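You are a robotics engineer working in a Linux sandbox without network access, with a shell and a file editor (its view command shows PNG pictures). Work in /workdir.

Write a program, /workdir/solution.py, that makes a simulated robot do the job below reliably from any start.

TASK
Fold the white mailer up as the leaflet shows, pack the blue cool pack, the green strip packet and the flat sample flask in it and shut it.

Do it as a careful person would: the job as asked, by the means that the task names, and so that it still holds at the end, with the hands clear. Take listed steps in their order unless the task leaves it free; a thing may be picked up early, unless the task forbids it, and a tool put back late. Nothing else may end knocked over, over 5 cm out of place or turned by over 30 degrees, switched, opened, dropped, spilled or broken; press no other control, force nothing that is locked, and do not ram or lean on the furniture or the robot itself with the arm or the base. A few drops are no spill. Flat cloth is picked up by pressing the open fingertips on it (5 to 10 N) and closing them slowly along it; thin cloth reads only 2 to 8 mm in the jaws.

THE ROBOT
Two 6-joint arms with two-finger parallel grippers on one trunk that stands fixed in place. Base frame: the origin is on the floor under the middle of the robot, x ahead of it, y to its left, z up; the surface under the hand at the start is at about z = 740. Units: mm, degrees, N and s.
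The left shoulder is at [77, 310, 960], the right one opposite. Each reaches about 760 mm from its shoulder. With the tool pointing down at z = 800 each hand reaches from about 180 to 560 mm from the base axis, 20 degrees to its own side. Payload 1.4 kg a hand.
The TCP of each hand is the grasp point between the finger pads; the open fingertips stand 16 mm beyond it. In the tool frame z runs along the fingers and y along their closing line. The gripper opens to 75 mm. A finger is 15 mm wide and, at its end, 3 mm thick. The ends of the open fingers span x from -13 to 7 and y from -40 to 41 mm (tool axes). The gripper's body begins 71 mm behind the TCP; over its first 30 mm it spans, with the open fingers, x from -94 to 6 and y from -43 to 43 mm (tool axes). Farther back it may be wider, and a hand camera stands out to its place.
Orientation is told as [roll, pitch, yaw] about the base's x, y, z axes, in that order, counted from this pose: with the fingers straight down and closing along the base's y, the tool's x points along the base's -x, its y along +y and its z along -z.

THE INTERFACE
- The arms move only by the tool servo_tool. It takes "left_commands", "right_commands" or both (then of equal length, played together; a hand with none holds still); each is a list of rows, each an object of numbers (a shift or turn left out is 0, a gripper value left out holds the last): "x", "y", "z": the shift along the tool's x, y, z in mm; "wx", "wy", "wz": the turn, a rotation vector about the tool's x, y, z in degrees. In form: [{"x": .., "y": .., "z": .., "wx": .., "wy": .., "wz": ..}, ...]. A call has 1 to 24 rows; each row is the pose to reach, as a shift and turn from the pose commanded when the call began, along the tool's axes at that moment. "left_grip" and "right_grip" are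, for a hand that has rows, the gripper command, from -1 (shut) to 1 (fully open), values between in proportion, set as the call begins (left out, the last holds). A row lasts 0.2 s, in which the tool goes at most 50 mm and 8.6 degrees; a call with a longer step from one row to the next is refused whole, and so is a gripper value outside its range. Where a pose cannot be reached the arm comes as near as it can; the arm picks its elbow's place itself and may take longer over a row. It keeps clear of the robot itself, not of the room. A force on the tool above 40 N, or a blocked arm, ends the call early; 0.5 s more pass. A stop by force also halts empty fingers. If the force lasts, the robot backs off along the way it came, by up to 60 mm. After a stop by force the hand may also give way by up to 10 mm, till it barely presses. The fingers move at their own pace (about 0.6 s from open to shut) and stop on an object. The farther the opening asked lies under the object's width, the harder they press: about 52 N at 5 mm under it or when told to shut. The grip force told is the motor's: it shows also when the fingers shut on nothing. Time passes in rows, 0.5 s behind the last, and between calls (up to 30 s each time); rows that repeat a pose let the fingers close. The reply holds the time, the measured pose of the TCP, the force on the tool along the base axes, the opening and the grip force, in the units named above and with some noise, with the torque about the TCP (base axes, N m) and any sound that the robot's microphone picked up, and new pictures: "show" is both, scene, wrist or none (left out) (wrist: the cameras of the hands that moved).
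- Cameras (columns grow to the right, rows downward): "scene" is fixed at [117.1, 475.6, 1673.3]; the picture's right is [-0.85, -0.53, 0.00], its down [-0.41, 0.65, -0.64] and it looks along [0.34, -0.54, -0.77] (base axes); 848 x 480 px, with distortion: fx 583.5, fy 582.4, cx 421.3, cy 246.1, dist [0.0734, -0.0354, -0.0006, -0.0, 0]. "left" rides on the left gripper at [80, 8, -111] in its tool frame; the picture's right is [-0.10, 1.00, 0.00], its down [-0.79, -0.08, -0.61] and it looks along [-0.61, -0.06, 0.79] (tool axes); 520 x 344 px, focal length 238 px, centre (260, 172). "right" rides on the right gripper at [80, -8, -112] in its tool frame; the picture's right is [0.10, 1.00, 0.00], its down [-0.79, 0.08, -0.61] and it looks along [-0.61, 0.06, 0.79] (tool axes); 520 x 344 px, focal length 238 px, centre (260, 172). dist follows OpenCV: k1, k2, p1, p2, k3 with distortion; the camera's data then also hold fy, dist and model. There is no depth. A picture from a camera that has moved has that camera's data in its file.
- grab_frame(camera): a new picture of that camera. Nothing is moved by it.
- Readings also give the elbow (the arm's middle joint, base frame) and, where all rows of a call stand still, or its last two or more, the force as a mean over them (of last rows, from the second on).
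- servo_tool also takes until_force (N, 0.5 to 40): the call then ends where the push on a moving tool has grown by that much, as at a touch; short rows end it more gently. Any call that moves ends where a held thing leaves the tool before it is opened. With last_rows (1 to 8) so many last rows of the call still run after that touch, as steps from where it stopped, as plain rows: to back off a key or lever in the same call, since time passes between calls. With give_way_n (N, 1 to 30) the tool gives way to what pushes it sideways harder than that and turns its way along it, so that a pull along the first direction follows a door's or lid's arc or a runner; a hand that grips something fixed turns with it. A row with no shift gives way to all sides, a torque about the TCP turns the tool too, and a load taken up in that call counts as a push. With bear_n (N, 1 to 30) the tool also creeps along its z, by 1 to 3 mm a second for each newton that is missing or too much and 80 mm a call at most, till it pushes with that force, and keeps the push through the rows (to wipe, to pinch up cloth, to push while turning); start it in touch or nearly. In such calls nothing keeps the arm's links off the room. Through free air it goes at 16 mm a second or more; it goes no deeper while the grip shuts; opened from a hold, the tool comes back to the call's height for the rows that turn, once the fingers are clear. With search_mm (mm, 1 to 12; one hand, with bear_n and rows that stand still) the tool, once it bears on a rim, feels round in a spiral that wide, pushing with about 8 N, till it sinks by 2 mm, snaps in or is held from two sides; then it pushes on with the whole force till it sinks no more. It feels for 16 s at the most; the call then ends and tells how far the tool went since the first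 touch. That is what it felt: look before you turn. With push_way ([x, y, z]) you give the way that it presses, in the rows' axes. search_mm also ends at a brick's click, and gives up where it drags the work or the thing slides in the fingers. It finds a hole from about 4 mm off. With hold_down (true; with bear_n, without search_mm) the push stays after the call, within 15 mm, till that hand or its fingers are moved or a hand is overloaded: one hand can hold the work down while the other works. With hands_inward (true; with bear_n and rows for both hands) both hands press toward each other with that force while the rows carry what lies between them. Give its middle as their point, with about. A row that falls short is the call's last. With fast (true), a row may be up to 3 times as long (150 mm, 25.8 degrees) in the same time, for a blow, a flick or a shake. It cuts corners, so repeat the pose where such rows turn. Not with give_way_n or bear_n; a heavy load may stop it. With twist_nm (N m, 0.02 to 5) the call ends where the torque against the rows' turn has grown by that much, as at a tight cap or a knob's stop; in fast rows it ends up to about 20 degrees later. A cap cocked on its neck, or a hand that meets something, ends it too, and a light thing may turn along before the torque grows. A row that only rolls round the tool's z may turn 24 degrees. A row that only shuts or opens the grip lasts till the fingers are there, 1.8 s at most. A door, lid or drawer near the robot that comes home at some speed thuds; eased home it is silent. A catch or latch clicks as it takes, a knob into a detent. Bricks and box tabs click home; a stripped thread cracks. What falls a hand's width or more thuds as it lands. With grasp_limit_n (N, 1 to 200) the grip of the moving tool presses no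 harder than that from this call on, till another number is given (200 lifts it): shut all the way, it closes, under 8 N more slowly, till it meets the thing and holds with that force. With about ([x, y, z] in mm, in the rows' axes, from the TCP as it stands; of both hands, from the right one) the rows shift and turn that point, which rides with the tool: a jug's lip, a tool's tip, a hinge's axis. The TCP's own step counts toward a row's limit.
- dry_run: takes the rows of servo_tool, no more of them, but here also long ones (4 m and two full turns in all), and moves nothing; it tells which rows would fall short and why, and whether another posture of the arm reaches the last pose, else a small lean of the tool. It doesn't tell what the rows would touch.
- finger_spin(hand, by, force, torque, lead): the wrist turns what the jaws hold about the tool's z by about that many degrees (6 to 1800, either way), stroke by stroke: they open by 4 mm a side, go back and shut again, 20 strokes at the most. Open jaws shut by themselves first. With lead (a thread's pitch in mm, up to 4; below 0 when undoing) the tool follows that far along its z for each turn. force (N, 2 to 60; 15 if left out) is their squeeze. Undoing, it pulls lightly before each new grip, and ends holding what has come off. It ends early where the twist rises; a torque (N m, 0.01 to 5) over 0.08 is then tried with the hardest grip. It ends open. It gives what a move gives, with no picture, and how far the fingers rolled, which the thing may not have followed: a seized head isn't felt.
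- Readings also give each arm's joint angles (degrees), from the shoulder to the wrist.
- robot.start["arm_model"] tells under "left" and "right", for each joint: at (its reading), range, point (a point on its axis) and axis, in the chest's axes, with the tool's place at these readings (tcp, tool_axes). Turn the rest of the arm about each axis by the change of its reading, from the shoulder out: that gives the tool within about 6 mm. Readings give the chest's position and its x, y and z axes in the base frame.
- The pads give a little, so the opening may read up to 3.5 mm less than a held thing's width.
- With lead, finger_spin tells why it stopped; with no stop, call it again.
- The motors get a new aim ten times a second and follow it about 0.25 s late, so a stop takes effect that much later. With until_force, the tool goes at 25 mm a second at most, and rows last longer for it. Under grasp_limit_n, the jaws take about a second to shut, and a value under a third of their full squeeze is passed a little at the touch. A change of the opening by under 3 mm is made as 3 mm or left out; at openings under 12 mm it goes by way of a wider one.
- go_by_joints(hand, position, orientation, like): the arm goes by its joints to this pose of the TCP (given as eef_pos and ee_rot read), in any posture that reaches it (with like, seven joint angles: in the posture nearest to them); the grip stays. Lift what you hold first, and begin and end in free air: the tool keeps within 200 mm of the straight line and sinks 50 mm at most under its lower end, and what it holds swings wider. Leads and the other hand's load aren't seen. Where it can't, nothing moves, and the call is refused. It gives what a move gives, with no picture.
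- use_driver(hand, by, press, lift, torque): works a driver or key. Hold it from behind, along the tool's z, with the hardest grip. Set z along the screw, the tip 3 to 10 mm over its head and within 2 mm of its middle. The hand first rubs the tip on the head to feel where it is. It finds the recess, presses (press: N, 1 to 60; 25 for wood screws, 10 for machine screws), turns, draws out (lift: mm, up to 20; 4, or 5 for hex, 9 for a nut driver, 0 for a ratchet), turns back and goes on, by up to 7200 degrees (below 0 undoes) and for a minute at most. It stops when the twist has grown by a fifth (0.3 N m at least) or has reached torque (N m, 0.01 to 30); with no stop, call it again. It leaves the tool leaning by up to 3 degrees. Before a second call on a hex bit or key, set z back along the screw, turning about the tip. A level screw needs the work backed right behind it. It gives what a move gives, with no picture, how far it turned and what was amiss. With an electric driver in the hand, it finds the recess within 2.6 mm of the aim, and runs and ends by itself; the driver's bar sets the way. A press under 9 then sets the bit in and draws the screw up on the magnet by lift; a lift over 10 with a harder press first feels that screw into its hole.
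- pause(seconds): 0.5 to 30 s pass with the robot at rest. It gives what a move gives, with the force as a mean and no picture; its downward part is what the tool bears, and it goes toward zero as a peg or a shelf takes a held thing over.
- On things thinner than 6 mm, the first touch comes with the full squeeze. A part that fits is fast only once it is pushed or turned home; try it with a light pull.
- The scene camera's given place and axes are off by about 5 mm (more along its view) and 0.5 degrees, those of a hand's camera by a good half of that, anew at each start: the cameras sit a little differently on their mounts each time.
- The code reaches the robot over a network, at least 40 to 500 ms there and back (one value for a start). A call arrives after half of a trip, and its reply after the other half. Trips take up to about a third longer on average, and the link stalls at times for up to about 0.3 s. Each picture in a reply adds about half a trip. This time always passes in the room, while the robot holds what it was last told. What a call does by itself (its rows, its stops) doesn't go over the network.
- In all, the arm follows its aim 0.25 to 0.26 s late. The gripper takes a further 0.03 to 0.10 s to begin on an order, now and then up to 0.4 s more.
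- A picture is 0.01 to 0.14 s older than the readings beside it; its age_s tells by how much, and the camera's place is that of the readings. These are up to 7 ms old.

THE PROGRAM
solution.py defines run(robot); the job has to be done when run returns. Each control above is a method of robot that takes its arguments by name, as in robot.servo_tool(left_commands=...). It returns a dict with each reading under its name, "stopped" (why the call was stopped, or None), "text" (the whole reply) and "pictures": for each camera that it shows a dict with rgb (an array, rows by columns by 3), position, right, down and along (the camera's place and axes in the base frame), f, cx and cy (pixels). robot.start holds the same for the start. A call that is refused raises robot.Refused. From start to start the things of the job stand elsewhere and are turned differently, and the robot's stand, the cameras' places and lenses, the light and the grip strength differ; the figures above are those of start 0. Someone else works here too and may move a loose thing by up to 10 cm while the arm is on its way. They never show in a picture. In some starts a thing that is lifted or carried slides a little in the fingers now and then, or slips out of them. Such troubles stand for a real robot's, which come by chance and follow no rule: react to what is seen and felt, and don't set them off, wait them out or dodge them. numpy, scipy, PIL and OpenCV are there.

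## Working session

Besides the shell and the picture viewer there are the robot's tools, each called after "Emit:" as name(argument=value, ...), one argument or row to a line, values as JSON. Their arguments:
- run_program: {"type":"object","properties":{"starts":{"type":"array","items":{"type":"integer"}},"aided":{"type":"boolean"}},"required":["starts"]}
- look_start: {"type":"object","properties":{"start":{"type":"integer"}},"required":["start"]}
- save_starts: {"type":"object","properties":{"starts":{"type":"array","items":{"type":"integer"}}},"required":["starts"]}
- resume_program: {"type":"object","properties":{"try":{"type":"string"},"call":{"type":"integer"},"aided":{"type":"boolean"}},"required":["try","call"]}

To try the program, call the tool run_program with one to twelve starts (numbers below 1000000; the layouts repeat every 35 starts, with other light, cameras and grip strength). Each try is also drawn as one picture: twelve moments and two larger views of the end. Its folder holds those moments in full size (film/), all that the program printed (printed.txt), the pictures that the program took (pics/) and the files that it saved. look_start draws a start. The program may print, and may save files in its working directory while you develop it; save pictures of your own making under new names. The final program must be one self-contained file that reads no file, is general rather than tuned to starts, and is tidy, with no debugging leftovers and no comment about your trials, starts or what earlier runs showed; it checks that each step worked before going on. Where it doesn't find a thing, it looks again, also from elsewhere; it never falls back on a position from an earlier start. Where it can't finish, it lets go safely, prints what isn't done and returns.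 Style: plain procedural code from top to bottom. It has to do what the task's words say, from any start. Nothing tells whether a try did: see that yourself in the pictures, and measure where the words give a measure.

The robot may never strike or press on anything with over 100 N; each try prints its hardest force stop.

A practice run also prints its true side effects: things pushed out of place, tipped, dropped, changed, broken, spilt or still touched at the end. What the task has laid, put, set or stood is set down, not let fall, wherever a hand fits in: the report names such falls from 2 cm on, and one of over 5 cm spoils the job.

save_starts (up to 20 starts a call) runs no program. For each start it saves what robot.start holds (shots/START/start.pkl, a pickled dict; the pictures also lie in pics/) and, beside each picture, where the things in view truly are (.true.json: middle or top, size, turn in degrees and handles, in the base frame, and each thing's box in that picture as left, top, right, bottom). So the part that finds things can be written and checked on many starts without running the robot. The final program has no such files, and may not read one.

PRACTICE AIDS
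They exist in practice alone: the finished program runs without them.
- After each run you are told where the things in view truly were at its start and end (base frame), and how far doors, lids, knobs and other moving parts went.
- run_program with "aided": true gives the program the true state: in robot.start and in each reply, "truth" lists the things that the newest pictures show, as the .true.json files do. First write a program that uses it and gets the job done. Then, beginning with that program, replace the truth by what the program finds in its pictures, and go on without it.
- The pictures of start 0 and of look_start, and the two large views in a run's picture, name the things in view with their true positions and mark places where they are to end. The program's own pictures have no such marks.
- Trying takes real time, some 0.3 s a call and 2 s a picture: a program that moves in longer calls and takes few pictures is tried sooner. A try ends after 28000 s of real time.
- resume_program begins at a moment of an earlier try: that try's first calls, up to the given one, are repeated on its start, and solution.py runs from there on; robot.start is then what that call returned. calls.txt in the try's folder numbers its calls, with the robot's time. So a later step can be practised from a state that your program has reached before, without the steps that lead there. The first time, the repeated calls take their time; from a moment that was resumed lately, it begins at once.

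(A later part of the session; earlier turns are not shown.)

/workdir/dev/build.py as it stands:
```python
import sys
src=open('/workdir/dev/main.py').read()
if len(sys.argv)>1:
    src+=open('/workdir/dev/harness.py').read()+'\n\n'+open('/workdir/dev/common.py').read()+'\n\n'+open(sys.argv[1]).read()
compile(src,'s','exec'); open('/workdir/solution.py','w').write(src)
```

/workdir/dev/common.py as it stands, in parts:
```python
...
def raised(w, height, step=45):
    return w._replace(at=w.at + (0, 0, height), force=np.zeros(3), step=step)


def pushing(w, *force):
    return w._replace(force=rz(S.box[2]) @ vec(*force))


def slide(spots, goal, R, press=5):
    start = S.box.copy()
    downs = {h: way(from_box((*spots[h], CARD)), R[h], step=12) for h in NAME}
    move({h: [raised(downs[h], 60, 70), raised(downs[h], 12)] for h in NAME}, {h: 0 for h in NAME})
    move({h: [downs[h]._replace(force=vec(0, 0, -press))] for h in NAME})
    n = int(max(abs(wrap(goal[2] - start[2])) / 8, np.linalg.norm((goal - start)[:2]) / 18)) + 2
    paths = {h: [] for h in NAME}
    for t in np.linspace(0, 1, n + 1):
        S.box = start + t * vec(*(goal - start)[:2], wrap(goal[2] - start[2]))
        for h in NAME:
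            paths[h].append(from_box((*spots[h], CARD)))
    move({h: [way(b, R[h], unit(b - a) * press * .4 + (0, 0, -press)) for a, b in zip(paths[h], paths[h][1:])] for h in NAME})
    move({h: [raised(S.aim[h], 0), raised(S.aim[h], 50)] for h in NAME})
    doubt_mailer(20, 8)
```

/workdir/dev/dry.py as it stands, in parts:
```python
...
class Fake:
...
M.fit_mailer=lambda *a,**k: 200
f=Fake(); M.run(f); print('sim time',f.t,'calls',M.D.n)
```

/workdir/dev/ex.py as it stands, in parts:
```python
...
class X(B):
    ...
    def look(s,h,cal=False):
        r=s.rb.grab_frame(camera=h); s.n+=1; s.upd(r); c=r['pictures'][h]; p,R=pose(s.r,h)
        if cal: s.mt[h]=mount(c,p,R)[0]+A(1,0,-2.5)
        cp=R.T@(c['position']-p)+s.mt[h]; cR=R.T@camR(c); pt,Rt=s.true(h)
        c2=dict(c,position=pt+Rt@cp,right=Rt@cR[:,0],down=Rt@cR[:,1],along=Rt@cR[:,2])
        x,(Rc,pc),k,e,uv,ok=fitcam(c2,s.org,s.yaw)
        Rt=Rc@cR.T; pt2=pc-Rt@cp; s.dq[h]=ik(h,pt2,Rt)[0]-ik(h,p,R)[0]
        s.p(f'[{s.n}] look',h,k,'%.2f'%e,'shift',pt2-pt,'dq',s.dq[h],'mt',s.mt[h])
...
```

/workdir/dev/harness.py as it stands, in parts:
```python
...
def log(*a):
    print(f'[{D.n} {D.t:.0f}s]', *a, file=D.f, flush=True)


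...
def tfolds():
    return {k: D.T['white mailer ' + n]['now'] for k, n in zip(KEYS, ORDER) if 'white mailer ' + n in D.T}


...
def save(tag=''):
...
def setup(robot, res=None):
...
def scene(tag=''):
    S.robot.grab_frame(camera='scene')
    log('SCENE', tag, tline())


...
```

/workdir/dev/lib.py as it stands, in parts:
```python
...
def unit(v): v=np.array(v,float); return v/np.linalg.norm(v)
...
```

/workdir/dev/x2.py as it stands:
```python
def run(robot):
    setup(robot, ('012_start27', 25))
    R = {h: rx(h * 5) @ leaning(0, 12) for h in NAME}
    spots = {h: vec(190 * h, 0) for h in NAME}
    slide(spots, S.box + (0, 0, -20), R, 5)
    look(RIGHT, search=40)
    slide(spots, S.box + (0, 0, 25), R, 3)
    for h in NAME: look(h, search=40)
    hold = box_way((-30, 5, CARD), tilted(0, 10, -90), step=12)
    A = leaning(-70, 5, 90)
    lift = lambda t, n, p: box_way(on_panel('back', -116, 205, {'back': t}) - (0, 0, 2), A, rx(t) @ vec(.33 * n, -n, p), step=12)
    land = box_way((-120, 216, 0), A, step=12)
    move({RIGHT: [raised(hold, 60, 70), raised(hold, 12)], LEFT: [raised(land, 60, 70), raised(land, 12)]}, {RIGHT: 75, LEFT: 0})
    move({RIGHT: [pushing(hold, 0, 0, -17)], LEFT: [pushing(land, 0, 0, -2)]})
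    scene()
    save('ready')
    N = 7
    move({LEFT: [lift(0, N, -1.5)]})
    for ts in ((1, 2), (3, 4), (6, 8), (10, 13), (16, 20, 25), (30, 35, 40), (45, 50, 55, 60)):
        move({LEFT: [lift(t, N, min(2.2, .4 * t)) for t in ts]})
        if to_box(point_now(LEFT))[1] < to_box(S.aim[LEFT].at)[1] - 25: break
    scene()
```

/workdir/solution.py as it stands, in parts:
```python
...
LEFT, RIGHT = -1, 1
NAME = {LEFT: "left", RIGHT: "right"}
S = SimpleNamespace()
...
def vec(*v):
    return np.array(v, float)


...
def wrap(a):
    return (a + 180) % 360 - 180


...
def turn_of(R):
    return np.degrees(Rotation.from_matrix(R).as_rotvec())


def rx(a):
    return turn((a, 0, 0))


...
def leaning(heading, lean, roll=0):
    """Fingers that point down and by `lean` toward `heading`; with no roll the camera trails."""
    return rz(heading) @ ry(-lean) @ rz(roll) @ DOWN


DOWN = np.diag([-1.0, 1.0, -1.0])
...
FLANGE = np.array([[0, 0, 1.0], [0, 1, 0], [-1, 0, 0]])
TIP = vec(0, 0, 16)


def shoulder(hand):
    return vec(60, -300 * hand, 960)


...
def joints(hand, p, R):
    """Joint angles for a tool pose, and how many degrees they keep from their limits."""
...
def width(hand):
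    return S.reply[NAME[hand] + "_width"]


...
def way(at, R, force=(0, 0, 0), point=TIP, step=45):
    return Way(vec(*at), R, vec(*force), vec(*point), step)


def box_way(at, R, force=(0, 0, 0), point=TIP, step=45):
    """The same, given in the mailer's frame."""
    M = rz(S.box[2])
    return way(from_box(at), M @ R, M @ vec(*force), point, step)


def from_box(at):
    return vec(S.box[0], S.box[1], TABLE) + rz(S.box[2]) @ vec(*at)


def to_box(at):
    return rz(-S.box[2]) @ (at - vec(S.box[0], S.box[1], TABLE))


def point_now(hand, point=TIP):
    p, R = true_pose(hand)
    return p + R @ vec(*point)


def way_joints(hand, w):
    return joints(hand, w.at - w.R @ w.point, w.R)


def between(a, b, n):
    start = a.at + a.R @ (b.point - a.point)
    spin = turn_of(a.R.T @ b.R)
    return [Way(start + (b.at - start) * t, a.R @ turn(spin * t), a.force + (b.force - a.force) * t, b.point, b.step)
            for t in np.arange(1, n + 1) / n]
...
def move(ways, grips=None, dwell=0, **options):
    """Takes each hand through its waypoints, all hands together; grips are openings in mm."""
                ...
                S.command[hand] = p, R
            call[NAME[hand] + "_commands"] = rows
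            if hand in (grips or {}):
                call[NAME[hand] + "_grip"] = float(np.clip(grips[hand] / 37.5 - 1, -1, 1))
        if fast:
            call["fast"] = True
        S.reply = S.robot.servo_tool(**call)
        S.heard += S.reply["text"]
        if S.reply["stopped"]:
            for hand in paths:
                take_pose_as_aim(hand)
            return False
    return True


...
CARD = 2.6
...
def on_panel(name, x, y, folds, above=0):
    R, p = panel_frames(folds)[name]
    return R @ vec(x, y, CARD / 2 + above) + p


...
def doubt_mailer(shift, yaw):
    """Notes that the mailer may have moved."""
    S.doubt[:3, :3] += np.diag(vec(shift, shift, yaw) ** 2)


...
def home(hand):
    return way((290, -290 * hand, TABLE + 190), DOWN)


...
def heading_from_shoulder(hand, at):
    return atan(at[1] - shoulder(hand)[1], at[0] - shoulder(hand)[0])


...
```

```bash
cd /workdir/runs; cat $(ls -d 0* | tail -1)/log.txt
```

```text
[26 29s] L aim[-190    0   15] tip[-188    1   16] F[0 0 1] w0 R aim[190   0  15] tip[193   1  16] F[-1  0  0] w0 | box 407 13 -63 
[27 30s] L aim[-190    0    3] tip[-197   -5    2] F[0 0 7] w0 R aim[190   0   3] tip[192  -7   3] F[ 1  1 10] w0 | box 407 13 -63 
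[28 31s] L aim[-190    0    3] tip[-193  -14    2] F[-1 -3  5] w0 R aim[190   0   3] tip[192  10   3] F[-1  5  5] w0 | box 412 12 -75 
[29 32s] L aim[-190    0   53] tip[-190   -2   52] F[ 0  1 -1] w0 R aim[190   0  53] tip[192   2  51] F[ 0 -1 -1] w0 | box 412 12 -75 
[30 32s] FIT R 110 dbox [4.4 0.1 8.1] err [-5.4 10.8  1.8] dtcp [-0.2 -0.1  0.2] wob [-0.  -0.   1.2  0.3 -0.2 -0. ]
[31 34s] L aim[-190    0   15] tip[-189    0   16] F[-1  0  1] w0 R aim[190   0  15] tip[192   0  17] F[0 1 0] w0 | box 412 12 -75 
[32 35s] L aim[-190    0    3] tip[-193   -6    2] F[-1 -1  7] w0 R aim[190   0   3] tip[192  -5   3] F[0 0 6] w0 | box 412 12 -75 
[33 36s] L aim[-190    0    3] tip[-184   28    4] F[1 2 1] w0 R aim[190   0   3] tip[190 -23   4] F[-1 -4  3] w0 | box 418 14 -64  left hand out of reach, approached as far as the arm can: row 4 (row 4: the arm would meet
[34 37s] L aim[-190    0   53] tip[-192   23   52] F[ 0  1 -1] w0 R aim[190   0  53] tip[191 -17  51] F[-1  0 -1] w0 | box 418 14 -64 
[35 37s] FIT L 143 dbox [  5.5   1.5 -14.8] err [-5.9 10.3  0.9] dtcp [ 0.3 -0.2  0.1] wob [-0.  -0.   0.9 -0.1 -0.1  0. ]
[36 37s] FIT R 92 dbox [ 1.8 -0.   0.5] err [-4.1 10.3  1.4] dtcp [-0.7 -0.2  0.5] wob [-0.6  0.2  1.  -0.1  0.1  0. ]
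[37 39s] L aim[-120  216   12] tip[-140  208   44] F[-1 -1  1] w0 R aim[-30   5  15] tip[-26 -11  63] F[ 1 -2  0] w75 | box 418 14 -64  left hand out of reach, approached as far as the arm can: row 4 (row 4: the arm can't take
[38 41s] L aim[-120  216    0] tip[-153  190   16] F[1 1 0] w0 R aim[-30   5   3] tip[-13 -47   6] F[ 1  2 10] w75 | box 418 13 -64 
[39 41s] SCENE  box 418 13 -64 
[39 41s] SAVE ready real 78s box 418 13 -64 
[40 42s] L aim[-116  205   -1] tip[-116  154   20] F[ 1  1 -1] w0 | box 418 13 -64 
[41 43s] L aim[-116  205    5] tip[-114  157   23] F[-1 -1 -1] w0 | box 418 14 -64 
[42 43s] SCENE  box 418 14 -64 
```

```bash
cd /workdir/runs; cat 013_start27/calls.txt | tail -20 | cut -c1-400; ls 013_start27; cat 013_start27/printed.txt | head; cd ../dev; python -c "
import pickle
d=pickle.load(open('../runs/013_start27/st/39.pkl','rb'))[0]
import re
print(d['heard'][-3500:])
"
```

```text
23 27.1 s servo_tool
24 27.2 s grab_frame
25 27.4 s grab_frame
26 28.8 s servo_tool
27 29.9 s servo_tool
28 31.3 s servo_tool
29 32.5 s servo_tool
30 32.5 s grab_frame
31 33.8 s servo_tool
32 34.8 s servo_tool
33 36.1 s servo_tool
34 37.3 s servo_tool
35 37.4 s grab_frame
36 37.5 s grab_frame
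37 39.3 s servo_tool
38 41.1 s servo_tool
39 41.1 s grab_frame
40 42.3 s servo_tool
41 43.3 s servo_tool
42 43.3 s grab_frame
calls.txt
film
film.png
fit1.pkl
fit2.pkl
fit3.pkl
log.txt
pics
printed.txt
solution.py
st
 0.0, 0.0002], [0.0, 1.0, 0.0], [-0.0002, 0.0, 1.0]]t: 36.1
left_eef_pos: [311.6, 164.3, 764.5]
left_ee_rot: [-8.0, -16.6, 1.2]
left_ft_force: [2.0, 0.4, 1.3]
left_ft_torque: [0.0, -0.02, -0.05]
left_width: 0.0
left_grip_force: 36.6
left_joint angles: [24.6, 18.1, 0.0, 140.4, 3.1, 89.9, 24.6]
left_elbow: [152.8, 257.9, 1211.0]
left hand out of reach, approached as far as the arm can: row 4 (row 4: the arm would meet the robot's body; short by 6.0 mm and 0.0 degrees)
right_eef_pos: [514.3, -150.4, 758.7]
right_ee_rot: [4.5, -9.7, -2.1]
right_ft_force: [-3.9, -2.0, 2.9]
right_ft_torque: [0.01, -0.02, 0.05]
right_width: 0.0
right_grip_force: 35.0
right_joint angles: [16.1, 57.6, 0.0, 69.3, 42.4, 88.8, 18.0]
right_elbow: [293.0, -232.1, 1102.2]
left joints allow a turn about the tool's z of: [150.0, -90.0]
right joints allow a turn about the tool's z of: [100.0, -140.0]
chest position: [-0.3, 0.1, 959.8]
chest axes: [[1.0, 0.0, 0.0001], [0.0, 1.0, 0.0], [-0.0001, 0.0, 1.0]]t: 37.3
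left_eef_pos: [302.5, 166.4, 811.9]
left_ee_rot: [-7.3, -15.0, 1.0]
left_ft_force: [0.3, 0.8, -1.1]
left_ft_torque: [0.03, -0.01, 0.02]
left_width: 0.0
left_grip_force: 36.1
left_joint angles: [24.9, 8.1, 0.0, 137.4, 17.9, 89.9, 25.0]
left_elbow: [112.0, 276.1, 1221.0]
right_eef_pos: [519.2, -147.8, 806.1]
right_ee_rot: [4.7, -10.4, -2.0]
right_ft_force: [-0.6, 0.3, -1.0]
right_ft_torque: [0.02, -0.02, -0.03]
right_width: 0.0
right_grip_force: 35.6
right_joint angles: [16.3, 54.1, 0.0, 64.7, 49.9, 88.8, 18.0]
right_elbow: [284.1, -234.0, 1115.0]
left joints allow a turn about the tool's z of: [150.0, -90.0]
right joints allow a turn about the tool's z of: [100.0, -140.0]
chest position: [-0.2, 0.1, 959.8]
chest axes: [[1.0, 0.0, 0.0], [0.0, 1.0, 0.0], [0.0, 0.0, 1.0]]t: 39.3
left_eef_pos: [549.7, 233.4, 802.9]
left_ee_rot: [-4.2, -3.4, -40.1]
left_ft_force: [-1.6, 0.4, 1.0]
left_ft_torque: [-0.04, -0.12, 0.04]
left_width: 0.0
left_grip_force: 36.3
left_joint angles: [8.6, 78.2, 0.0, 18.4, 82.7, 84.7, -31.6]
left_elbow: [335.0, 258.1, 1013.9]
left hand out of reach, approached as far as the arm can: row 4 (row 4: the arm can't take that pose from this posture; short by 12.0 mm and 3.0 degrees)
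right_eef_pos: [397.6, 27.9, 817.3]
right_ee_rot: [0.2, -8.8, 26.5]
right_ft_force: [-1.6, -1.9, -0.4]
right_ft_torque: [0.01, -0.03, 0.01]
right_width: 74.9
right_grip_force: 0.0
right_joint angles: [43.4, 53.1, 0.0, 63.7, 54.8, 92.3, 16.7]
right_elbow: [227.9, -140.9, 1117.8]
left joints allow a turn about the tool's z of: [80.0, 0.0]
right joints allow a turn about the tool's z of: [100.0, -140.0]
chest position: [-0.2, 0.1, 959.8]
chest axes: [[1.0, 0.0001, 0.0], [-0.0001, 1.0, 0.0], [0.0, 0.0, 1.0]]t: 41.1
left_eef_pos: [529.1, 236.1, 772.6]
left_ee_rot: [-7.0, 1.1, -40.0]
left_ft_force: [1.3, -0.6, -0.5]
left_ft_torque: [-0.01, 0.02, 0.0]
left_width: 0.0
left_grip_force: 36.3
left_joint angles: [8.6, 77.6, 0.0, 27.5, 79.5, 84.6, -31.5]
left_elbow: [335.0, 257.9, 1017.0]
right_eef_pos: [372.7, 3.5, 761.5]
right_ee_rot: [-2.3, -1.5, 26.9]
right_ft_force: [2.2, -0.3, 9.5]
right_ft_torque: [0.31, 0.17, -0.03]
right_width: 74.6
right_grip_force: 0.1
right_joint angles: [43.5, 57.5, 0.0, 69.3, 52.3, 92.7, 16.7]
right_elbow: [235.9, -132.9, 1102.0]
left joints allow a turn about the tool's z of: [80.0, -10.0]
right joints allow a turn about the tool's z of: [100.0, -140.0]
chest position: [-0.3, 0.1, 959.8]
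chest axes: [[1.0, 0.0, 0.0001], [0.0, 1.0, 0.0], [-0.0001, 0.0, 1.0]]
```

```bash
cd /workdir/dev; cat > x3.py <<'EOF'
def rows_for(h, ways):
    p0, R0 = S.command[h]; out = []
    for w in ways:
        p = w.at - w.R @ w.point
        out.append(dict(zip(("x", "y", "z", "wx", "wy", "wz"), map(float, (*R0.T @ (p - p0), *turn_of(R0.T @ w.R))))))
    return out


def probe(h, a, b, R, tag, out):
    a, b = vec(*a), vec(*b); lo, hi = 0, 1; why = ''
    for it in range(3):
        ts = np.linspace(lo, hi, 11)
        ways = [way(a + (0, 0, 60), R)] + [way(a + (b - a) * t, R) for t in ts]
        r = S.robot.robot.dry_run(**{NAME[h] + '_commands': rows_for(h, ways)})
        txt = r['text'] if isinstance(r, dict) else str(r)
        m = re.search(r'rows? (\d+)', txt)
        if not out and it == 0: log(txt)
        if not m: why = 'free ' + txt[:60]; lo = hi; break
        k = int(m.group(1)) - 2; why = txt[:260]
        if k <= 0: break
        lo, hi = ts[k - 1], ts[k]
        if it == 1: break
    out.append((h, tag, a + (b - a) * lo, R, why, dict(S.command), {k: width(k) for k in NAME}))


def run(robot):
    setup(robot); out = []
    move({h: [home(h)] for h in NAME}, {h: 0 for h in NAME})
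    for name, R in (('v', DOWN), ('r90', leaning(0, 0, 90)), ('r-70', leaning(0, 0, -70)), ('l30', leaning(-20, 30)), ('l30r90', leaning(-30, 30, 90)), ('side', leaning(-90, 35))):
        for y in (0, 100, 200, 330, 450):
            for z in (742, 820, 920):
                probe(LEFT, (430, y, z), (130, y, z), R, ('body', name), out)
    move({RIGHT: [way((420, -40, 830), DOWN)]})
    for name, R in (('v', DOWN), ('r90', leaning(0, 0, 90)), ('r-70', leaning(0, 0, -70)), ('side', leaning(-90, 35)), ('side90', leaning(-90, 35, 90)), ('side70', leaning(-80, 70, 0))):
        for x in (340, 420, 490):
            for z in (770, 830, 890):
                probe(LEFT, (x, 220, z), (x, -80, z), R, ('hand', name), out)
    pickle.dump(out, open('probe.pkl', 'wb'))
    p, R = S.command[LEFT]
    e = Rotation.from_matrix(R @ DOWN).as_euler('xyz', degrees=True)
    r = S.robot.robot.go_by_joints(hand='left', position=list(map(float, p + (10, 0, 0))), orientation=list(map(float, e)))
    log(p, e, r['text'][:400])
EOF
python build.py x3.py
```

```text
(no output)
```

Emit:
run_program(
  starts=[27],
)

```text
start 27: the program ran to its end; ended at 17 s after 252 calls; force stops 0; side effects: none; picture: runs/014_start27/film.png
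truly, at the start (base frame, mm): white mailer middle [361.0, 37.0, 741.0], turned -91.0 degrees; blue cool pack middle [421.0, 439.0, 748.0], turned 39.0 degrees; white mailer inside top [365.0, 37.0, 743.0], turned -91.0 degrees; green strip packet middle [592.0, 240.0, 748.0], turned -155.0 degrees; flat sample flask middle [461.0, -242.0, 750.0], turned 96.0 degrees; white mailer left inner wall middle [364.0, 236.0, 741.0], turned to 0.0 degrees (shut 90.0, open 0.0); white mailer right outer wall middle [359.0, -93.0, 741.0], turned to -0.0 degrees (shut 90.0, open 0.0); white mailer right front ear middle [275.0, -80.0, 741.0], turned to -0.0 degrees (shut 90.0, open 0.0); white mailer right wall top middle [359.0, -128.0, 741.0], turned to 0.0 degrees (shut 90.0, open 0.0); white mailer left wall top middle [363.0, 202.0, 741.0], turned to 0.0 degrees (shut 90.0, open 0.0); white mailer right inner wall middle [358.0, -162.0, 741.0], turned to 0.0 degrees (shut 90.0, open 0.0); white mailer left outer wall middle [363.0, 167.0, 741.0], turned to -0.0 degrees (shut 90.0, open 0.0); white mailer right back ear middle [443.0, -83.0, 741.0], turned to 0.0 degrees (shut 90.0, open 0.0); white mailer front wall middle [276.0, 38.0, 741.0], turned to 0.0 degrees (shut 90.0, open 0.0); white mailer left front ear middle [278.0, 157.0, 741.0], turned to -0.0 degrees (shut 90.0, open 0.0); white mailer left back ear middle [447.0, 155.0, 741.0], turned to 0.0 degrees (shut 90.0, open 0.0)
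truly, at the end (base frame, mm): white mailer middle [361.0, 37.0, 741.0], turned -91.0 degrees; blue cool pack middle [421.0, 439.0, 748.0], turned 39.0 degrees; white mailer inside top [365.0, 37.0, 743.0], turned -91.0 degrees; green strip packet middle [592.0, 240.0, 748.0], turned -155.0 degrees; flat sample flask middle [461.0, -242.0, 750.0], turned 96.0 degrees; white mailer right back ear middle [443.0, -83.0, 741.0], turned to 0.0 degrees (shut 90.0, open 0.0); white mailer back wall middle [447.0, 36.0, 741.0], turned to -0.0 degrees (shut 90.0, open 0.0); white mailer right outer wall middle [359.0, -93.0, 741.0], turned to -0.0 degrees (shut 90.0, open 0.0); white mailer right wall top middle [359.0, -128.0, 741.0], turned to 0.0 degrees (shut 90.0, open 0.0); white mailer right lid wing middle [529.0, -75.0, 741.0], turned to 0.0 degrees (shut 90.0, open 0.0); white mailer lid middle [530.0, 35.0, 741.0], turned to -0.0 degrees (shut 90.0, open 0.0); white mailer right inner wall middle [358.0, -162.0, 741.0], turned to 0.0 degrees (shut 90.0, open 0.0); white mailer right front ear middle [275.0, -80.0, 741.0], turned to -0.0 degrees (shut 90.0, open 0.0); white mailer front wall middle [276.0, 38.0, 741.0], turned to 0.0 degrees (shut 90.0, open 0.0); white mailer left back ear middle [447.0, 155.0, 741.0], turned to 0.0 degrees (shut 90.0, open 0.0); white mailer left inner wall middle [364.0, 236.0, 741.0], turned to 0.0 degrees (shut 90.0, open 0.0)
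truly, parts that move: white mailer left inner wall turns from 90 (shut) to 0 (open) degrees: 0 at the start, 0 to 0 on the way, 0 at the end; white mailer right outer wall turns from 90 (shut) to 0 (open) degrees: -0 at the start, -0 to -0 on the way, -0 at the end; white mailer right front ear turns from 90 (shut) to 0 (open) degrees: -0 at the start, -0 to -0 on the way, -0 at the end; white mailer right wall top turns from 90 (shut) to 0 (open) degrees: 0 at the start, 0 to 0 on the way, 0 at the end; white mailer left wall top turns from 90 (shut) to 0 (open) degrees: 0 at the start, 0 to 0 on the way, 0 at the end; white mailer right inner wall turns from 90 (shut) to 0 (open) degrees: 0 at the start, 0 to 0 on the way, 0 at the end; white mailer left outer wall turns from 90 (shut) to 0 (open) degrees: -0 at the start, -0 to -0 on the way, -0 at the end; white mailer right back ear turns from 90 (shut) to 0 (open) degrees: 0 at the start, 0 to 0 on the way, 0 at the end
```

```bash
cd /workdir/runs; R=$(ls -d 0* | tail -1); cat $R/log.txt; cd ../dev; cat > d3.py <<EOF
from geo import *; import pickle,re
out=pickle.load(open('../runs/$R/probe.pkl','rb'))
for h,tag,at,R,why,cmd,wd in out:
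    D,q,m=handpts(h,way(at,R),0); why=re.sub(r'.*?\(row \d+: ','',why.replace('\n',' '))[:45]
    if 'meet' not in why: continue
    if tag[0]=='body':
        s=' '.join(f"{k}={np.linalg.norm(np.maximum(0,np.c_[P[:,0]-125,np.abs(P[:,2]-895)-22]),axis=1).min():.0f}" for k,P in D.items() if k[0]!='f')
        P=np.concatenate([v for k,v in D.items() if k!='arm']); s+=' minx %s'%P[P[:,0].argmin()].round()
    else:
        O=handpts(1,way(cmd[1][0],cmd[1][1],point=(0,0,0)),0)[0]
        s=sorted((round(cKDTree(O[b]).query(D[a])[0].min()),a,b) for a in D for b in O)[:2]
    print(tag[1],at.round(),q.round().astype(int),why[14:34],s)
EOF
python d3.py
```

```text
[1 2s] L aim[-130  290  190] tip[-131  290  190] F[1 0 0] w0 R aim[-130 -290  190] tip[-129 -291  190] F[1 0 0] w0 | 
[1 2s] left hand would fall short: row 11, 12 (row 11: the arm would meet the robot's body; short by 10.0 mm and 0.0 degrees; no clear posture reaches the last pose from here)
[2 11s] R aim[  0 -40  90] tip[ -2 -39  92] F[-3 -2  0] w0 | 
[2 11s] [289.4 291.5 945.7] [-0.4 -0.4  0.3] t: 17.3
left_eef_pos: [296.4, 291.8, 945.8]
left_ee_rot: [-0.1, -0.2, 0.5]
left_ft_force: [-1.2, -1.0, -0.9]
left_ft_torque: [0.01, 0.02, 0.07]
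left_width: 0.0
left_grip_force: 39.3
left_joint angles: [1.6, 2.2, 0.0, 110.2, 67.4, 89.9, 2.1]
left_elbow: [90.0, 298.9, 1224.0]
right_eef_pos: [417.5, -36.3, 848.1]
right_ee_rot: [0.1, 0.0, 0.6]
right_ft_force: [-2.2, -2.5, -0.4]
right_ft_torque: [-0.02
v [169.   0. 742.] [ 63  33 117  30  90  63] meet the robot's bod body=39 cam=0 wrist=71 arm=24 minx [ 65. -22. 896.]
v [169. 100. 742.] [ 53  20 140  20  90  53] meet the robot's bod body=39 cam=0 wrist=71 arm=31 minx [ 65.  78. 896.]
v [169. 100. 820.] [ 53   6 133  41  90  53] meet the robot's bod body=36 cam=23 wrist=108 arm=39 minx [ 65.  78. 974.]
v [190. 200. 742.] [ 30  12 152  16  90  30] meet the robot's bod body=59 cam=0 wrist=90 arm=35 minx [ 86. 178. 896.]
v [169. 200. 820.] [ 33 -10 148  41  90  33] meet the robot's bod body=36 cam=23 wrist=119 arm=37 minx [ 65. 178. 974.]
v [205. 330. 742.] [ -9  11 154  15  90  -9] meet the robot's bod body=73 cam=0 wrist=109 arm=36 minx [101. 308. 896.]
v [220. 330. 820.] [ -8  -4 143  41  90  -8] meet the robot's bod body=87 cam=23 wrist=173 arm=40 minx [116. 308. 974.]
v [169. 450. 742.] [-44  15 149  17  90 -44] meet the robot's bod body=39 cam=0 wrist=73 arm=34 minx [ 65. 428. 896.]
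r90 [205. 200. 742.] [ 21   5 162  13  90 111] meet the robot's bod body=40 cam=58 wrist=72 arm=40 minx [ 160.  224. 1003.]
r90 [172. 200. 820.] [ 27 -26 158  48  90 117] meet the robot's bod body=4 cam=34 wrist=88 arm=27 minx [ 125.  228. 1078.]
r90 [205. 330. 742.] [-27   6 161  13  90  63] meet the robot's bod body=40 cam=58 wrist=70 arm=39 minx [158. 389. 993.]
r90 [172. 330. 820.] [-33 -23 157  46  90  57] meet the robot's bod body=4 cam=34 wrist=86 arm=29 minx [ 124.  384. 1072.]
r90 [136. 330. 920.] [-44 -39 140  79  90  46] meet the robot's bod body=79 cam=123 wrist=157 arm=20 minx [  87.  375. 1173.]
r-70 [199.   0. 742.] [ 66  39 106  35  90  -4] meet the robot's bod body=34 cam=18 wrist=71 arm=20 minx [143.  90. 896.]
r-70 [199. 100. 742.] [ 57  25 131  24  90 -13] meet the robot's bod body=34 cam=18 wrist=72 arm=28 minx [143. 190. 896.]
r-70 [175. 100. 820.] [ 62  10 128  42  90  -8] meet the robot's bod body=7 cam=23 wrist=86 arm=37 minx [119. 190. 974.]
r-70 [199. 200. 742.] [ 43  14 150  16  90 -27] meet the robot's bod body=34 cam=18 wrist=73 arm=35 minx [143. 290. 896.]
r-70 [175. 200. 820.] [ 47  -7 146  41  90 -23] meet the robot's bod body=7 cam=23 wrist=93 arm=38 minx [119. 290. 974.]
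r-70 [199. 330. 742.] [  4   4 162  13  90 -66] meet the robot's bod body=34 cam=18 wrist=84 arm=40 minx [143. 420. 896.]
r-70 [175. 330. 820.] [  5 -24 158  47  90 -65] meet the robot's bod body=7 cam=23 wrist=109 arm=28 minx [119. 420. 974.]
r-70 [136. 330. 920.] [  7 -43 141  81  90 -63] meet the robot's bod body=79 cam=123 wrist=163 arm=19 minx [  80.  420. 1074.]
r-70 [196. 450. 742.] [ -36   10  155   15   90 -106] meet the robot's bod body=31 cam=15 wrist=72 arm=37 minx [140. 540. 896.]
r-70 [166. 450. 820.] [ -42  -15  152   43   90 -112] meet the robot's bod body=0 cam=23 wrist=89 arm=34 minx [110. 540. 974.]
l30 [310.   0. 742.] [ 55  31 124  -1 107  31] meet the robot's bod body=96 cam=53 wrist=88 arm=25 minx [145.  36. 823.]
l30 [196.   0. 820.] [ 73  10 130  21 114  49] meet the robot's bod body=0 cam=0 wrist=68 arm=37 minx [ 31.  36. 901.]
l30 [310. 100. 742.] [ 42  20 144 -13 101  20] meet the robot's bod body=96 cam=53 wrist=81 arm=30 minx [145. 136. 823.]
l30 [193. 100. 820.] [ 65 -11 151  17 111  41] meet the robot's bod body=0 cam=0 wrist=71 arm=36 minx [ 28. 136. 901.]
l30 [247. 200. 820.] [ 31 -24 161  14  95   9] meet the robot's bod body=46 cam=0 wrist=114 arm=28 minx [ 82. 236. 901.]
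l30 [244. 200. 920.] [ 31 -35 141  44  96  10] meet the robot's bod body=90 cam=55 wrist=198 arm=22 minx [  79.  236. 1001.]
l30 [223. 330. 820.] [-23 -36 164  29  70 -39] meet the robot's bod body=22 cam=0 wrist=103 arm=22 minx [ 58. 366. 901.]
l30 [169. 330. 920.] [-39 -53 145  72  65 -55] meet the robot's bod body=65 cam=55 wrist=163 arm=14 minx [   4.  366. 1001.]
l30r90 [289.   0. 742.] [ 52  27 143 -18 101 109] meet the robot's bod body=67 cam=30 wrist=49 arm=27 minx [154. -42. 864.]
l30r90 [289. 100. 742.] [ 34  20 160 -30  92  94] meet the robot's bod body=67 cam=30 wrist=42 arm=31 minx [153. 195. 963.]
l30r90 [202. 100. 820.] [ 54 -24 166  10 102 111] meet the robot's bod body=0 cam=0 wrist=59 arm=29 minx [ 67.  58. 942.]
l30r90 [289. 200. 742.] [  5  16 167 -31  78  68] meet the robot's bod body=67 cam=30 wrist=50 arm=33 minx [154. 158. 864.]
l30r90 [211. 200. 820.] [ 10 -47 173  25  80  72] meet the robot's bod body=0 cam=0 wrist=83 arm=17 minx [ 76. 158. 942.]
l30r90 [169. 200. 920.] [ 17 -66 152  65  84  79] meet the robot's bod body=47 cam=96 wrist=150 arm=10 minx [  34.  158. 1042.]
l30r90 [289. 330. 742.] [-33  19 156  -9  63  30] meet the robot's bod body=67 cam=30 wrist=60 arm=31 minx [154. 288. 864.]
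l30r90 [241. 330. 820.] [-42 -11 157  25  62  20] meet the robot's bod body=29 cam=0 wrist=81 arm=36 minx [106. 288. 942.]
l30r90 [208. 330. 920.] [-51 -30 142  63  60  10] meet the robot's bod body=49 cam=96 wrist=139 arm=25 minx [  73.  288. 1042.]
l30r90 [289. 450. 742.] [-54  30 132  14  60   7] meet the robot's bod body=67 cam=30 wrist=69 arm=25 minx [154. 408. 864.]
side [202.   0. 742.] [ 58  22 145 -18  73 -27] meet the robot's bod body=34 cam=71 wrist=37 arm=30 minx [134. 112. 981.]
side [178.   0. 820.] [ 63   2 143   3  75 -23] meet the robot's bod body=10 cam=31 wrist=89 arm=41 minx [ 113.  119. 1057.]
side [202. 100. 742.] [ 43  11 162 -18  65 -41] meet the robot's bod body=34 cam=71 wrist=40 arm=36 minx [129. 188. 978.]
side [178. 100. 820.] [ 48 -17 158  12  67 -36] meet the robot's bod body=10 cam=31 wrist=94 arm=32 minx [ 106.  196. 1065.]
side [202. 200. 742.] [ 12   4 167   0  56 -75] meet the robot's bod body=34 cam=71 wrist=59 arm=40 minx [150. 244. 985.]
side [178. 200. 820.] [ 15 -30 163  37  56 -72] meet the robot's bod body=10 cam=31 wrist=99 arm=25 minx [ 123.  247. 1062.]
v [340.  73. 770.] [35 39 99 43 90 35] meet the other arm;  [(3, 'wrist', 'body'), (29, 'body', 'body')]
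v [340.  76. 830.] [35 32 94 54 90 35] meet the other arm;  [(15, 'wrist', 'body'), (20, 'wrist', 'wrist')]
v [340.  85. 890.] [34 27 87 65 90 34] meet the other arm;  [(19, 'wrist', 'arm'), (21, 'wrist', 'wrist')]
v [420.  91. 770.] [27 51 77 53 90 27] meet the other arm;  [(13, 'wrist', 'wrist'), (24, 'wrist', 'body')]
v [420. 103. 830.] [26 44 74 62 90 26] meet the other arm;  [(5, 'wrist', 'wrist'), (52, 'body', 'body')]
v [420.  85. 890.] [28 45 60 76 90 28] meet the other arm;  [(9, 'body', 'wrist'), (12, 'wrist', 'wrist')]
v [490.  88. 770.] [24 70 39 71 90 24] meet the other arm;  [(19, 'arm', 'wrist'), (21, 'wrist', 'wrist')]
r90 [490.  40. 770.] [ 27  57  65  58  90 117] meet the other arm;  [(1, 'cam', 'f-'), (2, 'cam', 'f+')]
r90 [490.  94. 830.] [ 21  47  69  64  90 111] meet the other arm;  [(2, 'cam', 'wrist'), (3, 'cam', 'body')]
r90 [490. 121. 890.] [ 17  43  63  74  90 107] meet the other arm;  [(2, 'cam', 'wrist'), (23, 'cam', 'body')]
r-70 [340. 112. 770.] [ 38  35 105  40  90 -32] meet the other arm;  [(1, 'wrist', 'body'), (24, 'wrist', 'cam')]
r-70 [340.  94. 830.] [ 40  30  97  53  90 -30] meet the other arm;  [(11, 'body', 'cam'), (16, 'f+', 'body')]
r-70 [420. 124. 770.] [ 30  46  85  49  90 -40] meet the other arm;  [(7, 'wrist', 'body'), (12, 'wrist', 'wrist')]
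r-70 [420. 139. 830.] [ 28  39  83  58  90 -42] meet the other arm;  [(4, 'wrist', 'wrist'), (34, 'body', 'body')]
r-70 [420. 127. 890.] [ 30  38  71  71  90 -40] meet the other arm;  [(15, 'wrist', 'wrist'), (26, 'f-', 'body')]
r-70 [490. 127. 770.] [ 26  61  58  62  90 -44] meet the other arm;  [(4, 'wrist', 'wrist'), (22, 'body', 'body')]
r-70 [490. 121. 830.] [ 26  58  48  73  90 -44] meet the other arm;  [(3, 'wrist', 'wrist'), (13, 'body', 'wrist')]
side [340. -23. 770.] [ 42  32 114   8  65 -42] meet the other arm;  [(1, 'wrist', 'cam'), (5, 'wrist', 'body')]
side [340. -68. 830.] [ 47  30 101  21  67 -37] meet the other arm;  [(2, 'body', 'cam'), (7, 'wrist', 'arm')]
side [340. -20. 890.] [ 42  19 103  33  65 -42] meet the other arm;  [(1, 'f+', 'cam'), (1, 'f-', 'cam')]
side [420.  -5. 770.] [ 33  42  96  21  61 -51] meet the other arm;  [(1, 'body', 'f+'), (1, 'f+', 'f+')]
side [420.  16. 830.] [ 31  33  95  32  61 -54] meet the other arm;  [(1, 'f+', 'body'), (1, 'f-', 'body')]
side [420.  28. 890.] [ 29  28  89  44  60 -55] meet the other arm;  [(3, 'f+', 'body'), (5, 'body', 'body')]
side [490.  16. 770.] [ 27  53  76  34  59 -59] meet the other arm;  [(1, 'body', 'body'), (1, 'f-', 'f+')]
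side [490.  22. 830.] [ 26  47  72  44  59 -59] meet the other arm;  [(1, 'f+', 'body'), (1, 'f-', 'body')]
side [490.  73. 890.] [ 20  40  70  57  57 -66] meet the other arm;  [(3, 'f+', 'wrist'), (8, 'body', 'wrist')]
side90 [340. -32. 770.] [ 35  39 109  10  62  41] meet the other arm;  [(3, 'wrist', 'body'), (6, 'body', 'f+')]
side90 [340. -41. 830.] [ 36  32 104  21  62  42] meet the other arm;  [(1, 'body', 'f+'), (1, 'f-', 'f+')]
side90 [340. -23. 890.] [ 34  24 101  33  62  39] meet the other arm;  [(1, 'f-', 'body'), (2, 'body', 'cam')]
side90 [420. -29. 770.] [29 51 85 25 60 34] meet the other arm;  [(8, 'body', 'f+'), (9, 'wrist', 'body')]
side90 [420.  -2. 830.] [26 43 86 35 59 31] meet the other arm;  [(4, 'wrist', 'wrist'), (5, 'body', 'body')]
side90 [420.   7. 890.] [25 37 80 46 59 30] meet the other arm;  [(2, 'body', 'wrist'), (4, 'f-', 'body')]
side90 [490. -29. 770.] [25 67 54 42 59 30] meet the other arm;  [(9, 'wrist', 'wrist'), (13, 'body', 'body')]
side90 [490. -26. 830.] [25 62 50 52 59 30] meet the other arm;  [(1, 'body', 'body'), (1, 'f-', 'body')]
side70 [420. -50. 890.] [ 31  26 120 -26  44 -22] meet the other arm;  [(0, 'f+', 'f+'), (0, 'f+', 'f-')]
side70 [490. -74. 830.] [ 29  46 101 -26  43 -23] meet the other arm;  [(0, 'body', 'body'), (0, 'body', 'f+')]
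side70 [490.  -5. 890.] [ 21  33 106 -13  36 -30] meet the other arm;  [(1, 'f+', 'wrist'), (1, 'f-', 'body')]
```

```bash
cd /workdir/dev; python - <<'EOF'
s=open('geo.py').read()
s=s.replace("np.c_[P[:,0]-125,np.abs(P[:,2]-895)-22]","np.c_[P[:,0]-160,np.abs(P[:,2]-821)-41]").replace("np.c_[N[:,0]-125,np.abs(N[:,2]-895)-22]),axis=1).min()-10","np.c_[N[:,0]-160,np.abs(N[:,2]-821)-41]),axis=1).min()")
open('geo.py','w').write(s)
s=open('main.py').read()
s=s.replace('''def way_joints(hand, w):
    return joints(hand, w.at - w.R @ w.point, w.R)
''','''def way_joints(hand, w):
    """Joint angles for a waypoint, and how well they keep from their limits and the hand from the trunk."""
    p = w.at - w.R @ w.point
    q, margin = joints(hand, p, w.R)
    corners = HAND_CORNERS @ w.R.T + p
    from_trunk = np.maximum(corners[:, 0] - 160, np.abs(corners[:, 2] - 821) - 41).min()
    return q, min(margin, from_trunk / 3)
''')
s=s.replace('''TIP = vec(0, 0, 16)
''','''TIP = vec(0, 0, 16)
HAND_CORNERS = np.array([(x, y * s, z) for s in (1, -1) for x, y, z in (
    (104, 22, -104), (104, 22, -138), (70, 22, -104), (8, 43, -60), (8, 43, -101), (-94, 43, -50), (-94, 43, -101),
    (-44, 32, -190), (-12, 0, -190))], float)
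''')
s=s.replace('''        if S.reply["stopped"]:
            for hand in paths:''','''        if S.reply["stopped"] or "out of reach" in S.reply["text"]:
            for hand in paths:''')
open('main.py','w').write(s)
c=open('common.py').read()
c=c[:c.index('def slide')]+'''def easy(hand, at):
    """An attitude in which the hand reaches a place with its fingers as upright as may be."""
    far = np.linalg.norm((at - shoulder(hand))[:2])
    heading = heading_from_shoulder(hand, at)
    lean = np.interp(far, (400, 720), (0, 52))
    return leaning(heading, lean, np.interp(far, (330, 450), (50, 0)) * hand - heading * .5)


def slide(spots, goal, press=8):
    start = S.box.copy()
    n = int(max(abs(wrap(goal[2] - start[2])) / 6, np.linalg.norm((goal - start)[:2]) / 18)) + 2
    paths = {h: [] for h in NAME}
    for t in np.linspace(0, 1, n + 1):
        S.box = start + t * vec(*(goal - start)[:2], wrap(goal[2] - start[2]))
        for h in NAME:
            paths[h].append(from_box((*spots[h], CARD)))
    downs = {h: way(paths[h][0], easy(h, paths[h][0]), step=12) for h in NAME}
    move({h: [raised(downs[h], 60, 70), raised(downs[h], 12)] for h in NAME}, {h: 0 for h in NAME})
    move({h: [downs[h]._replace(force=vec(0, 0, -press))] + [way(b, easy(h, b), unit(b - a) * press * .8 + (0, 0, -press), step=60) for a, b in zip(paths[h], paths[h][1:])] for h in NAME})
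    move({h: [raised(S.aim[h], 0), raised(S.aim[h], 50)] for h in NAME})
    doubt_mailer(20, 8)
'''
open('common.py','w').write(c)
x=open('x2.py').read()
a=x.index("    R = {h"); b=x.index("    hold = ")
x=x[:a]+'''    slide({h: vec(190 * h, 0) for h in NAME}, vec(410, 10, -42))
    for h in NAME: look(h, search=40)
'''+x[b:]
open('x2.py','w').write(x)
d=open('dry.py').read()
d=d.replace("f=Fake(); M.run(f)","""_setup=M.setup
def setup(robot,res=None):
    _setup(robot,res)
    if res: robot.r=dict(M.S.reply)
M.setup=setup
f=Fake(); M.run(f)""").replace("m[1]<12","m[1]<8")
open('dry.py','w').write(d)
EOF
python build.py x2.py; python dry.py
```

```text
sim time 11.9 calls 34
```

Emit:
resume_program(
  try="012_start27",
  call=25,
  aided=true,
)

```text
start 27: the program ran to its end; ended at 43 s after 15 calls; force stops 0; side effects: kit box is still touched; picture: runs/015_start27/film.png
truly, at the start (base frame, mm): white mailer middle [361.0, 37.0, 741.0], turned -91.0 degrees; blue cool pack middle [421.0, 439.0, 748.0], turned 39.0 degrees; white mailer inside top [365.0, 37.0, 743.0], turned -91.0 degrees; green strip packet middle [592.0, 240.0, 748.0], turned -155.0 degrees; flat sample flask middle [461.0, -242.0, 750.0], turned 96.0 degrees; white mailer left inner wall middle [364.0, 236.0, 741.0], turned to 0.0 degrees (shut 90.0, open 0.0); white mailer right outer wall middle [359.0, -93.0, 741.0], turned to -0.0 degrees (shut 90.0, open 0.0); white mailer right front ear middle [275.0, -80.0, 741.0], turned to -0.0 degrees (shut 90.0, open 0.0); white mailer right wall top middle [359.0, -128.0, 741.0], turned to 0.0 degrees (shut 90.0, open 0.0); white mailer left wall top middle [363.0, 202.0, 741.0], turned to 0.0 degrees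 (shut 90.0, open 0.0); white mailer right inner wall middle [358.0, -162.0, 741.0], turned to 0.0 degrees (shut 90.0, open 0.0); white mailer left outer wall middle [363.0, 167.0, 741.0], turned to -0.0 degrees (shut 90.0, open 0.0); white mailer right back ear middle [443.0, -83.0, 741.0], turned to 0.0 degrees (shut 90.0, open 0.0); white mailer front wall middle [276.0, 38.0, 741.0], turned to 0.0 degrees (shut 90.0, open 0.0); white mailer left front ear middle [278.0, 157.0, 741.0], turned to -0.0 degrees (shut 90.0, open 0.0); white mailer left back ear middle [447.0, 155.0, 741.0], turned to 0.0 degrees (shut 90.0, open 0.0)
truly, at the end (base frame, mm): white mailer middle [417.0, 2.0, 741.0], turned -47.0 degrees; blue cool pack middle [421.0, 439.0, 748.0], turned 39.0 degrees; white mailer inside top [420.0, 4.0, 743.0], turned -47.0 degrees; green strip packet middle [579.0, 264.0, 748.0], turned 179.0 degrees; white mailer left lid wing middle [465.0, 198.0, 742.0], turned to -0.2 degrees (shut 90.0, open 0.0); white mailer front wall middle [355.0, -57.0, 742.0], turned to 0.0 degrees (shut 90.0, open 0.0); white mailer back wall middle [480.0, 60.0, 741.0], turned to -0.0 degrees (shut 90.0, open 0.0); white mailer left back ear middle [397.0, 146.0, 742.0], turned to 0.0 degrees (shut 90.0, open 0.0); white mailer left outer wall middle [328.0, 96.0, 742.0], turned to 0.0 degrees (shut 90.0, open 0.0); white mailer left front ear middle [275.0, 30.0, 742.0], turned to 0.0 degrees (shut 90.0, open 0.0); white mailer lid middle [541.0, 118.0, 742.0], turned to 0.4 degrees (shut 90.0, open 0.0); white mailer left wall top middle [304.0, 122.0, 742.0], turned to -0.0 degrees (shut 90.0, open 0.0); white mailer right outer wall middle [507.0, -93.0, 742.0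], turned to 0.0 degrees (shut 90.0, open 0.0); white mailer tuck flap middle [599.0, 173.0, 742.0], turned to -0.3 degrees (shut 90.0, open 0.0); white mailer left inner wall middle [281.0, 146.0, 742.0], turned to 0.0 degrees (shut 90.0, open 0.0); white mailer right front ear middle [438.0, -142.0, 742.0], turned to 0.0 degrees (shut 90.0, open 0.0)
truly, parts that move: white mailer left inner wall turns from 90 (shut) to 0 (open) degrees: 0 at the start, 0 to 0.1 on the way, 0 at the end; white mailer right outer wall turns from 90 (shut) to 0 (open) degrees: -0 at the start, -0 to -0 on the way, 0 at the end; white mailer right front ear turns from 90 (shut) to 0 (open) degrees: -0 at the start, -0 to -0 on the way, 0 at the end; white mailer right wall top turns from 90 (shut) to 0 (open) degrees: 0 at the start, 0 to 0.1 on the way, -0 at the end; white mailer left wall top turns from 90 (shut) to 0 (open) degrees: 0 at the start, 0 to 0 on the way, -0 at the end; white mailer right inner wall turns from 90 (shut) to 0 (open) degrees: 0 at the start, 0 to 0 on the way, 0 at the end; white mailer left outer wall turns from 90 (shut) to 0 (open) degrees: -0 at the start, -0 to -0 on the way, 0 at the end; white mailer right back ear turns from 90 (shut) to 0 (open) degrees: 0 at the start, 0 to 0 on the way, 0 at the end
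```

```bash
cd /workdir/runs; cat $(ls -d 0* | tail -1)/log.txt
```

```text
[26 29s] L aim[-194   67   15] tip[-194   66   14] F[1 0 2] w0 R aim[165 -59  15] tip[167 -58  16] F[0 1 2] w0 | box 407 13 -63 
[27 32s] L aim[-190    0    3] tip[-188  -10    3] F[0 3 7] w0 R aim[190   0   3] tip[199  19   5] F[-2 -3  4] w0 | box 419 1 -46 
[28 33s] L aim[-190    0   53] tip[-191   -1   52] F[-1  0  0] w0 R aim[190   0  53] tip[189  -1  50] F[ 1  0 -1] w0 | box 418 2 -47 
[29 33s] FIT L 109 dbox [-0.1  2.8 -3.1] err [-8.1 10.8  1.9] dtcp [-0.   0.1  0.2] wob [ 0.  -0.   0.6 -0.   0.1  0. ]
[30 33s] FIT R 91 dbox [2.7 1.2 0.7] err [-5.4 12.1  2.5] dtcp [-0.7  0.3  0.4] wob [-1.5  0.2  0.7  0.1 -0.1  0.2]
[31 35s] L aim[-120  216   12] tip[-120  221   15] F[ 0 -1  1] w0 R aim[-30   5  15] tip[-32   5  15] F[0 0 1] w75 | box 418 2 -47 
[32 37s] L aim[-120  216    0] tip[-124  217   -3] F[0 0 1] w0 R aim[-30   5   3] tip[-33  -1   3] F[ 0  0 23] w75 | box 418 2 -47 
[33 37s] SCENE  box 418 2 -47 
[33 37s] SAVE ready real 27s box 418 2 -47 
[34 38s] L aim[-116  205   -1] tip[-115  199   -2] F[-1  8  4] w0 | box 417 2 -47 
[35 39s] L aim[-116  205    5] tip[-115  199    1] F[-1  8  0] w0 | box 417 2 -47 
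[36 40s] L aim[-116  205   10] tip[-115  199    6] F[-2  7  0] w0 | box 417 2 -47 B=2
[37 41s] L aim[-116  204   20] tip[-114  198   18] F[-2  8  0] w0 | box 417 2 -47 B=4 Lid=4 lW=4
[38 42s] L aim[-116  201   33] tip[-114  196   31] F[-2  8  0] w0 | box 417 2 -47 B=7 Lid=7 lW=6
[39 43s] L aim[-116  191   63] tip[-107  143   58] F[ 1  1 -1] w0 | box 417 2 -47 
[40 43s] SCENE  box 417 2 -47 
```

```bash
cd /workdir/dev; cat > x2.py <<'EOF'
def run(robot):
    setup(robot, ('015_start27', 33))
    for name, N, lean, follow, opening in (('pad', 6, 6, 0, 30), ('pad follow', 7, 6, .8, 30), ('back follow', 7, 0, 1.3, 0)):
        log(name)
        A = lambda t: rx(t * follow) @ leaning(-70, lean, 90)
        pad = vec(0, opening / 2 * np.sign(A(0)[1, 1]), 16)
        lift = lambda t, n, p: box_way(on_panel('back', -116, 203, {'back': t}) - (0, 0, 2), A(t), rx(t) @ vec(.33 * n, -n, p), pad, step=12)
        land = box_way((-120, 214, 0), A(0), point=pad, step=12)
        move({LEFT: [raised(S.aim[LEFT], 12), raised(land, 14)]}, {LEFT: opening})
        move({LEFT: [pushing(land, 0, 0, -3)]})
        move({LEFT: [lift(0, N, -2)]})
        ok = True
        for ts in ((1, 3, 6, 10), (13, 16), (19, 22), (25, 28), (32, 36, 40), (45, 50, 55, 60)):
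            move({LEFT: [lift(t, N, min(2.0, .3 * t)) for t in ts]})
            if to_box(point_now(LEFT, pad))[1] < to_box(S.aim[LEFT].at)[1] - 25:
                ok = False; break
        if ok or tfolds()['back'] > 3: break
    scene()
    move({LEFT: [lift(t, 2, 0) for t in (50, 40, 30)] + [box_way((-125, 235, 110), A(0))]})
    scene()
    save('lifted')
EOF
python build.py x2.py; python dry.py
```

```text
sim time 19.7 calls 48
```

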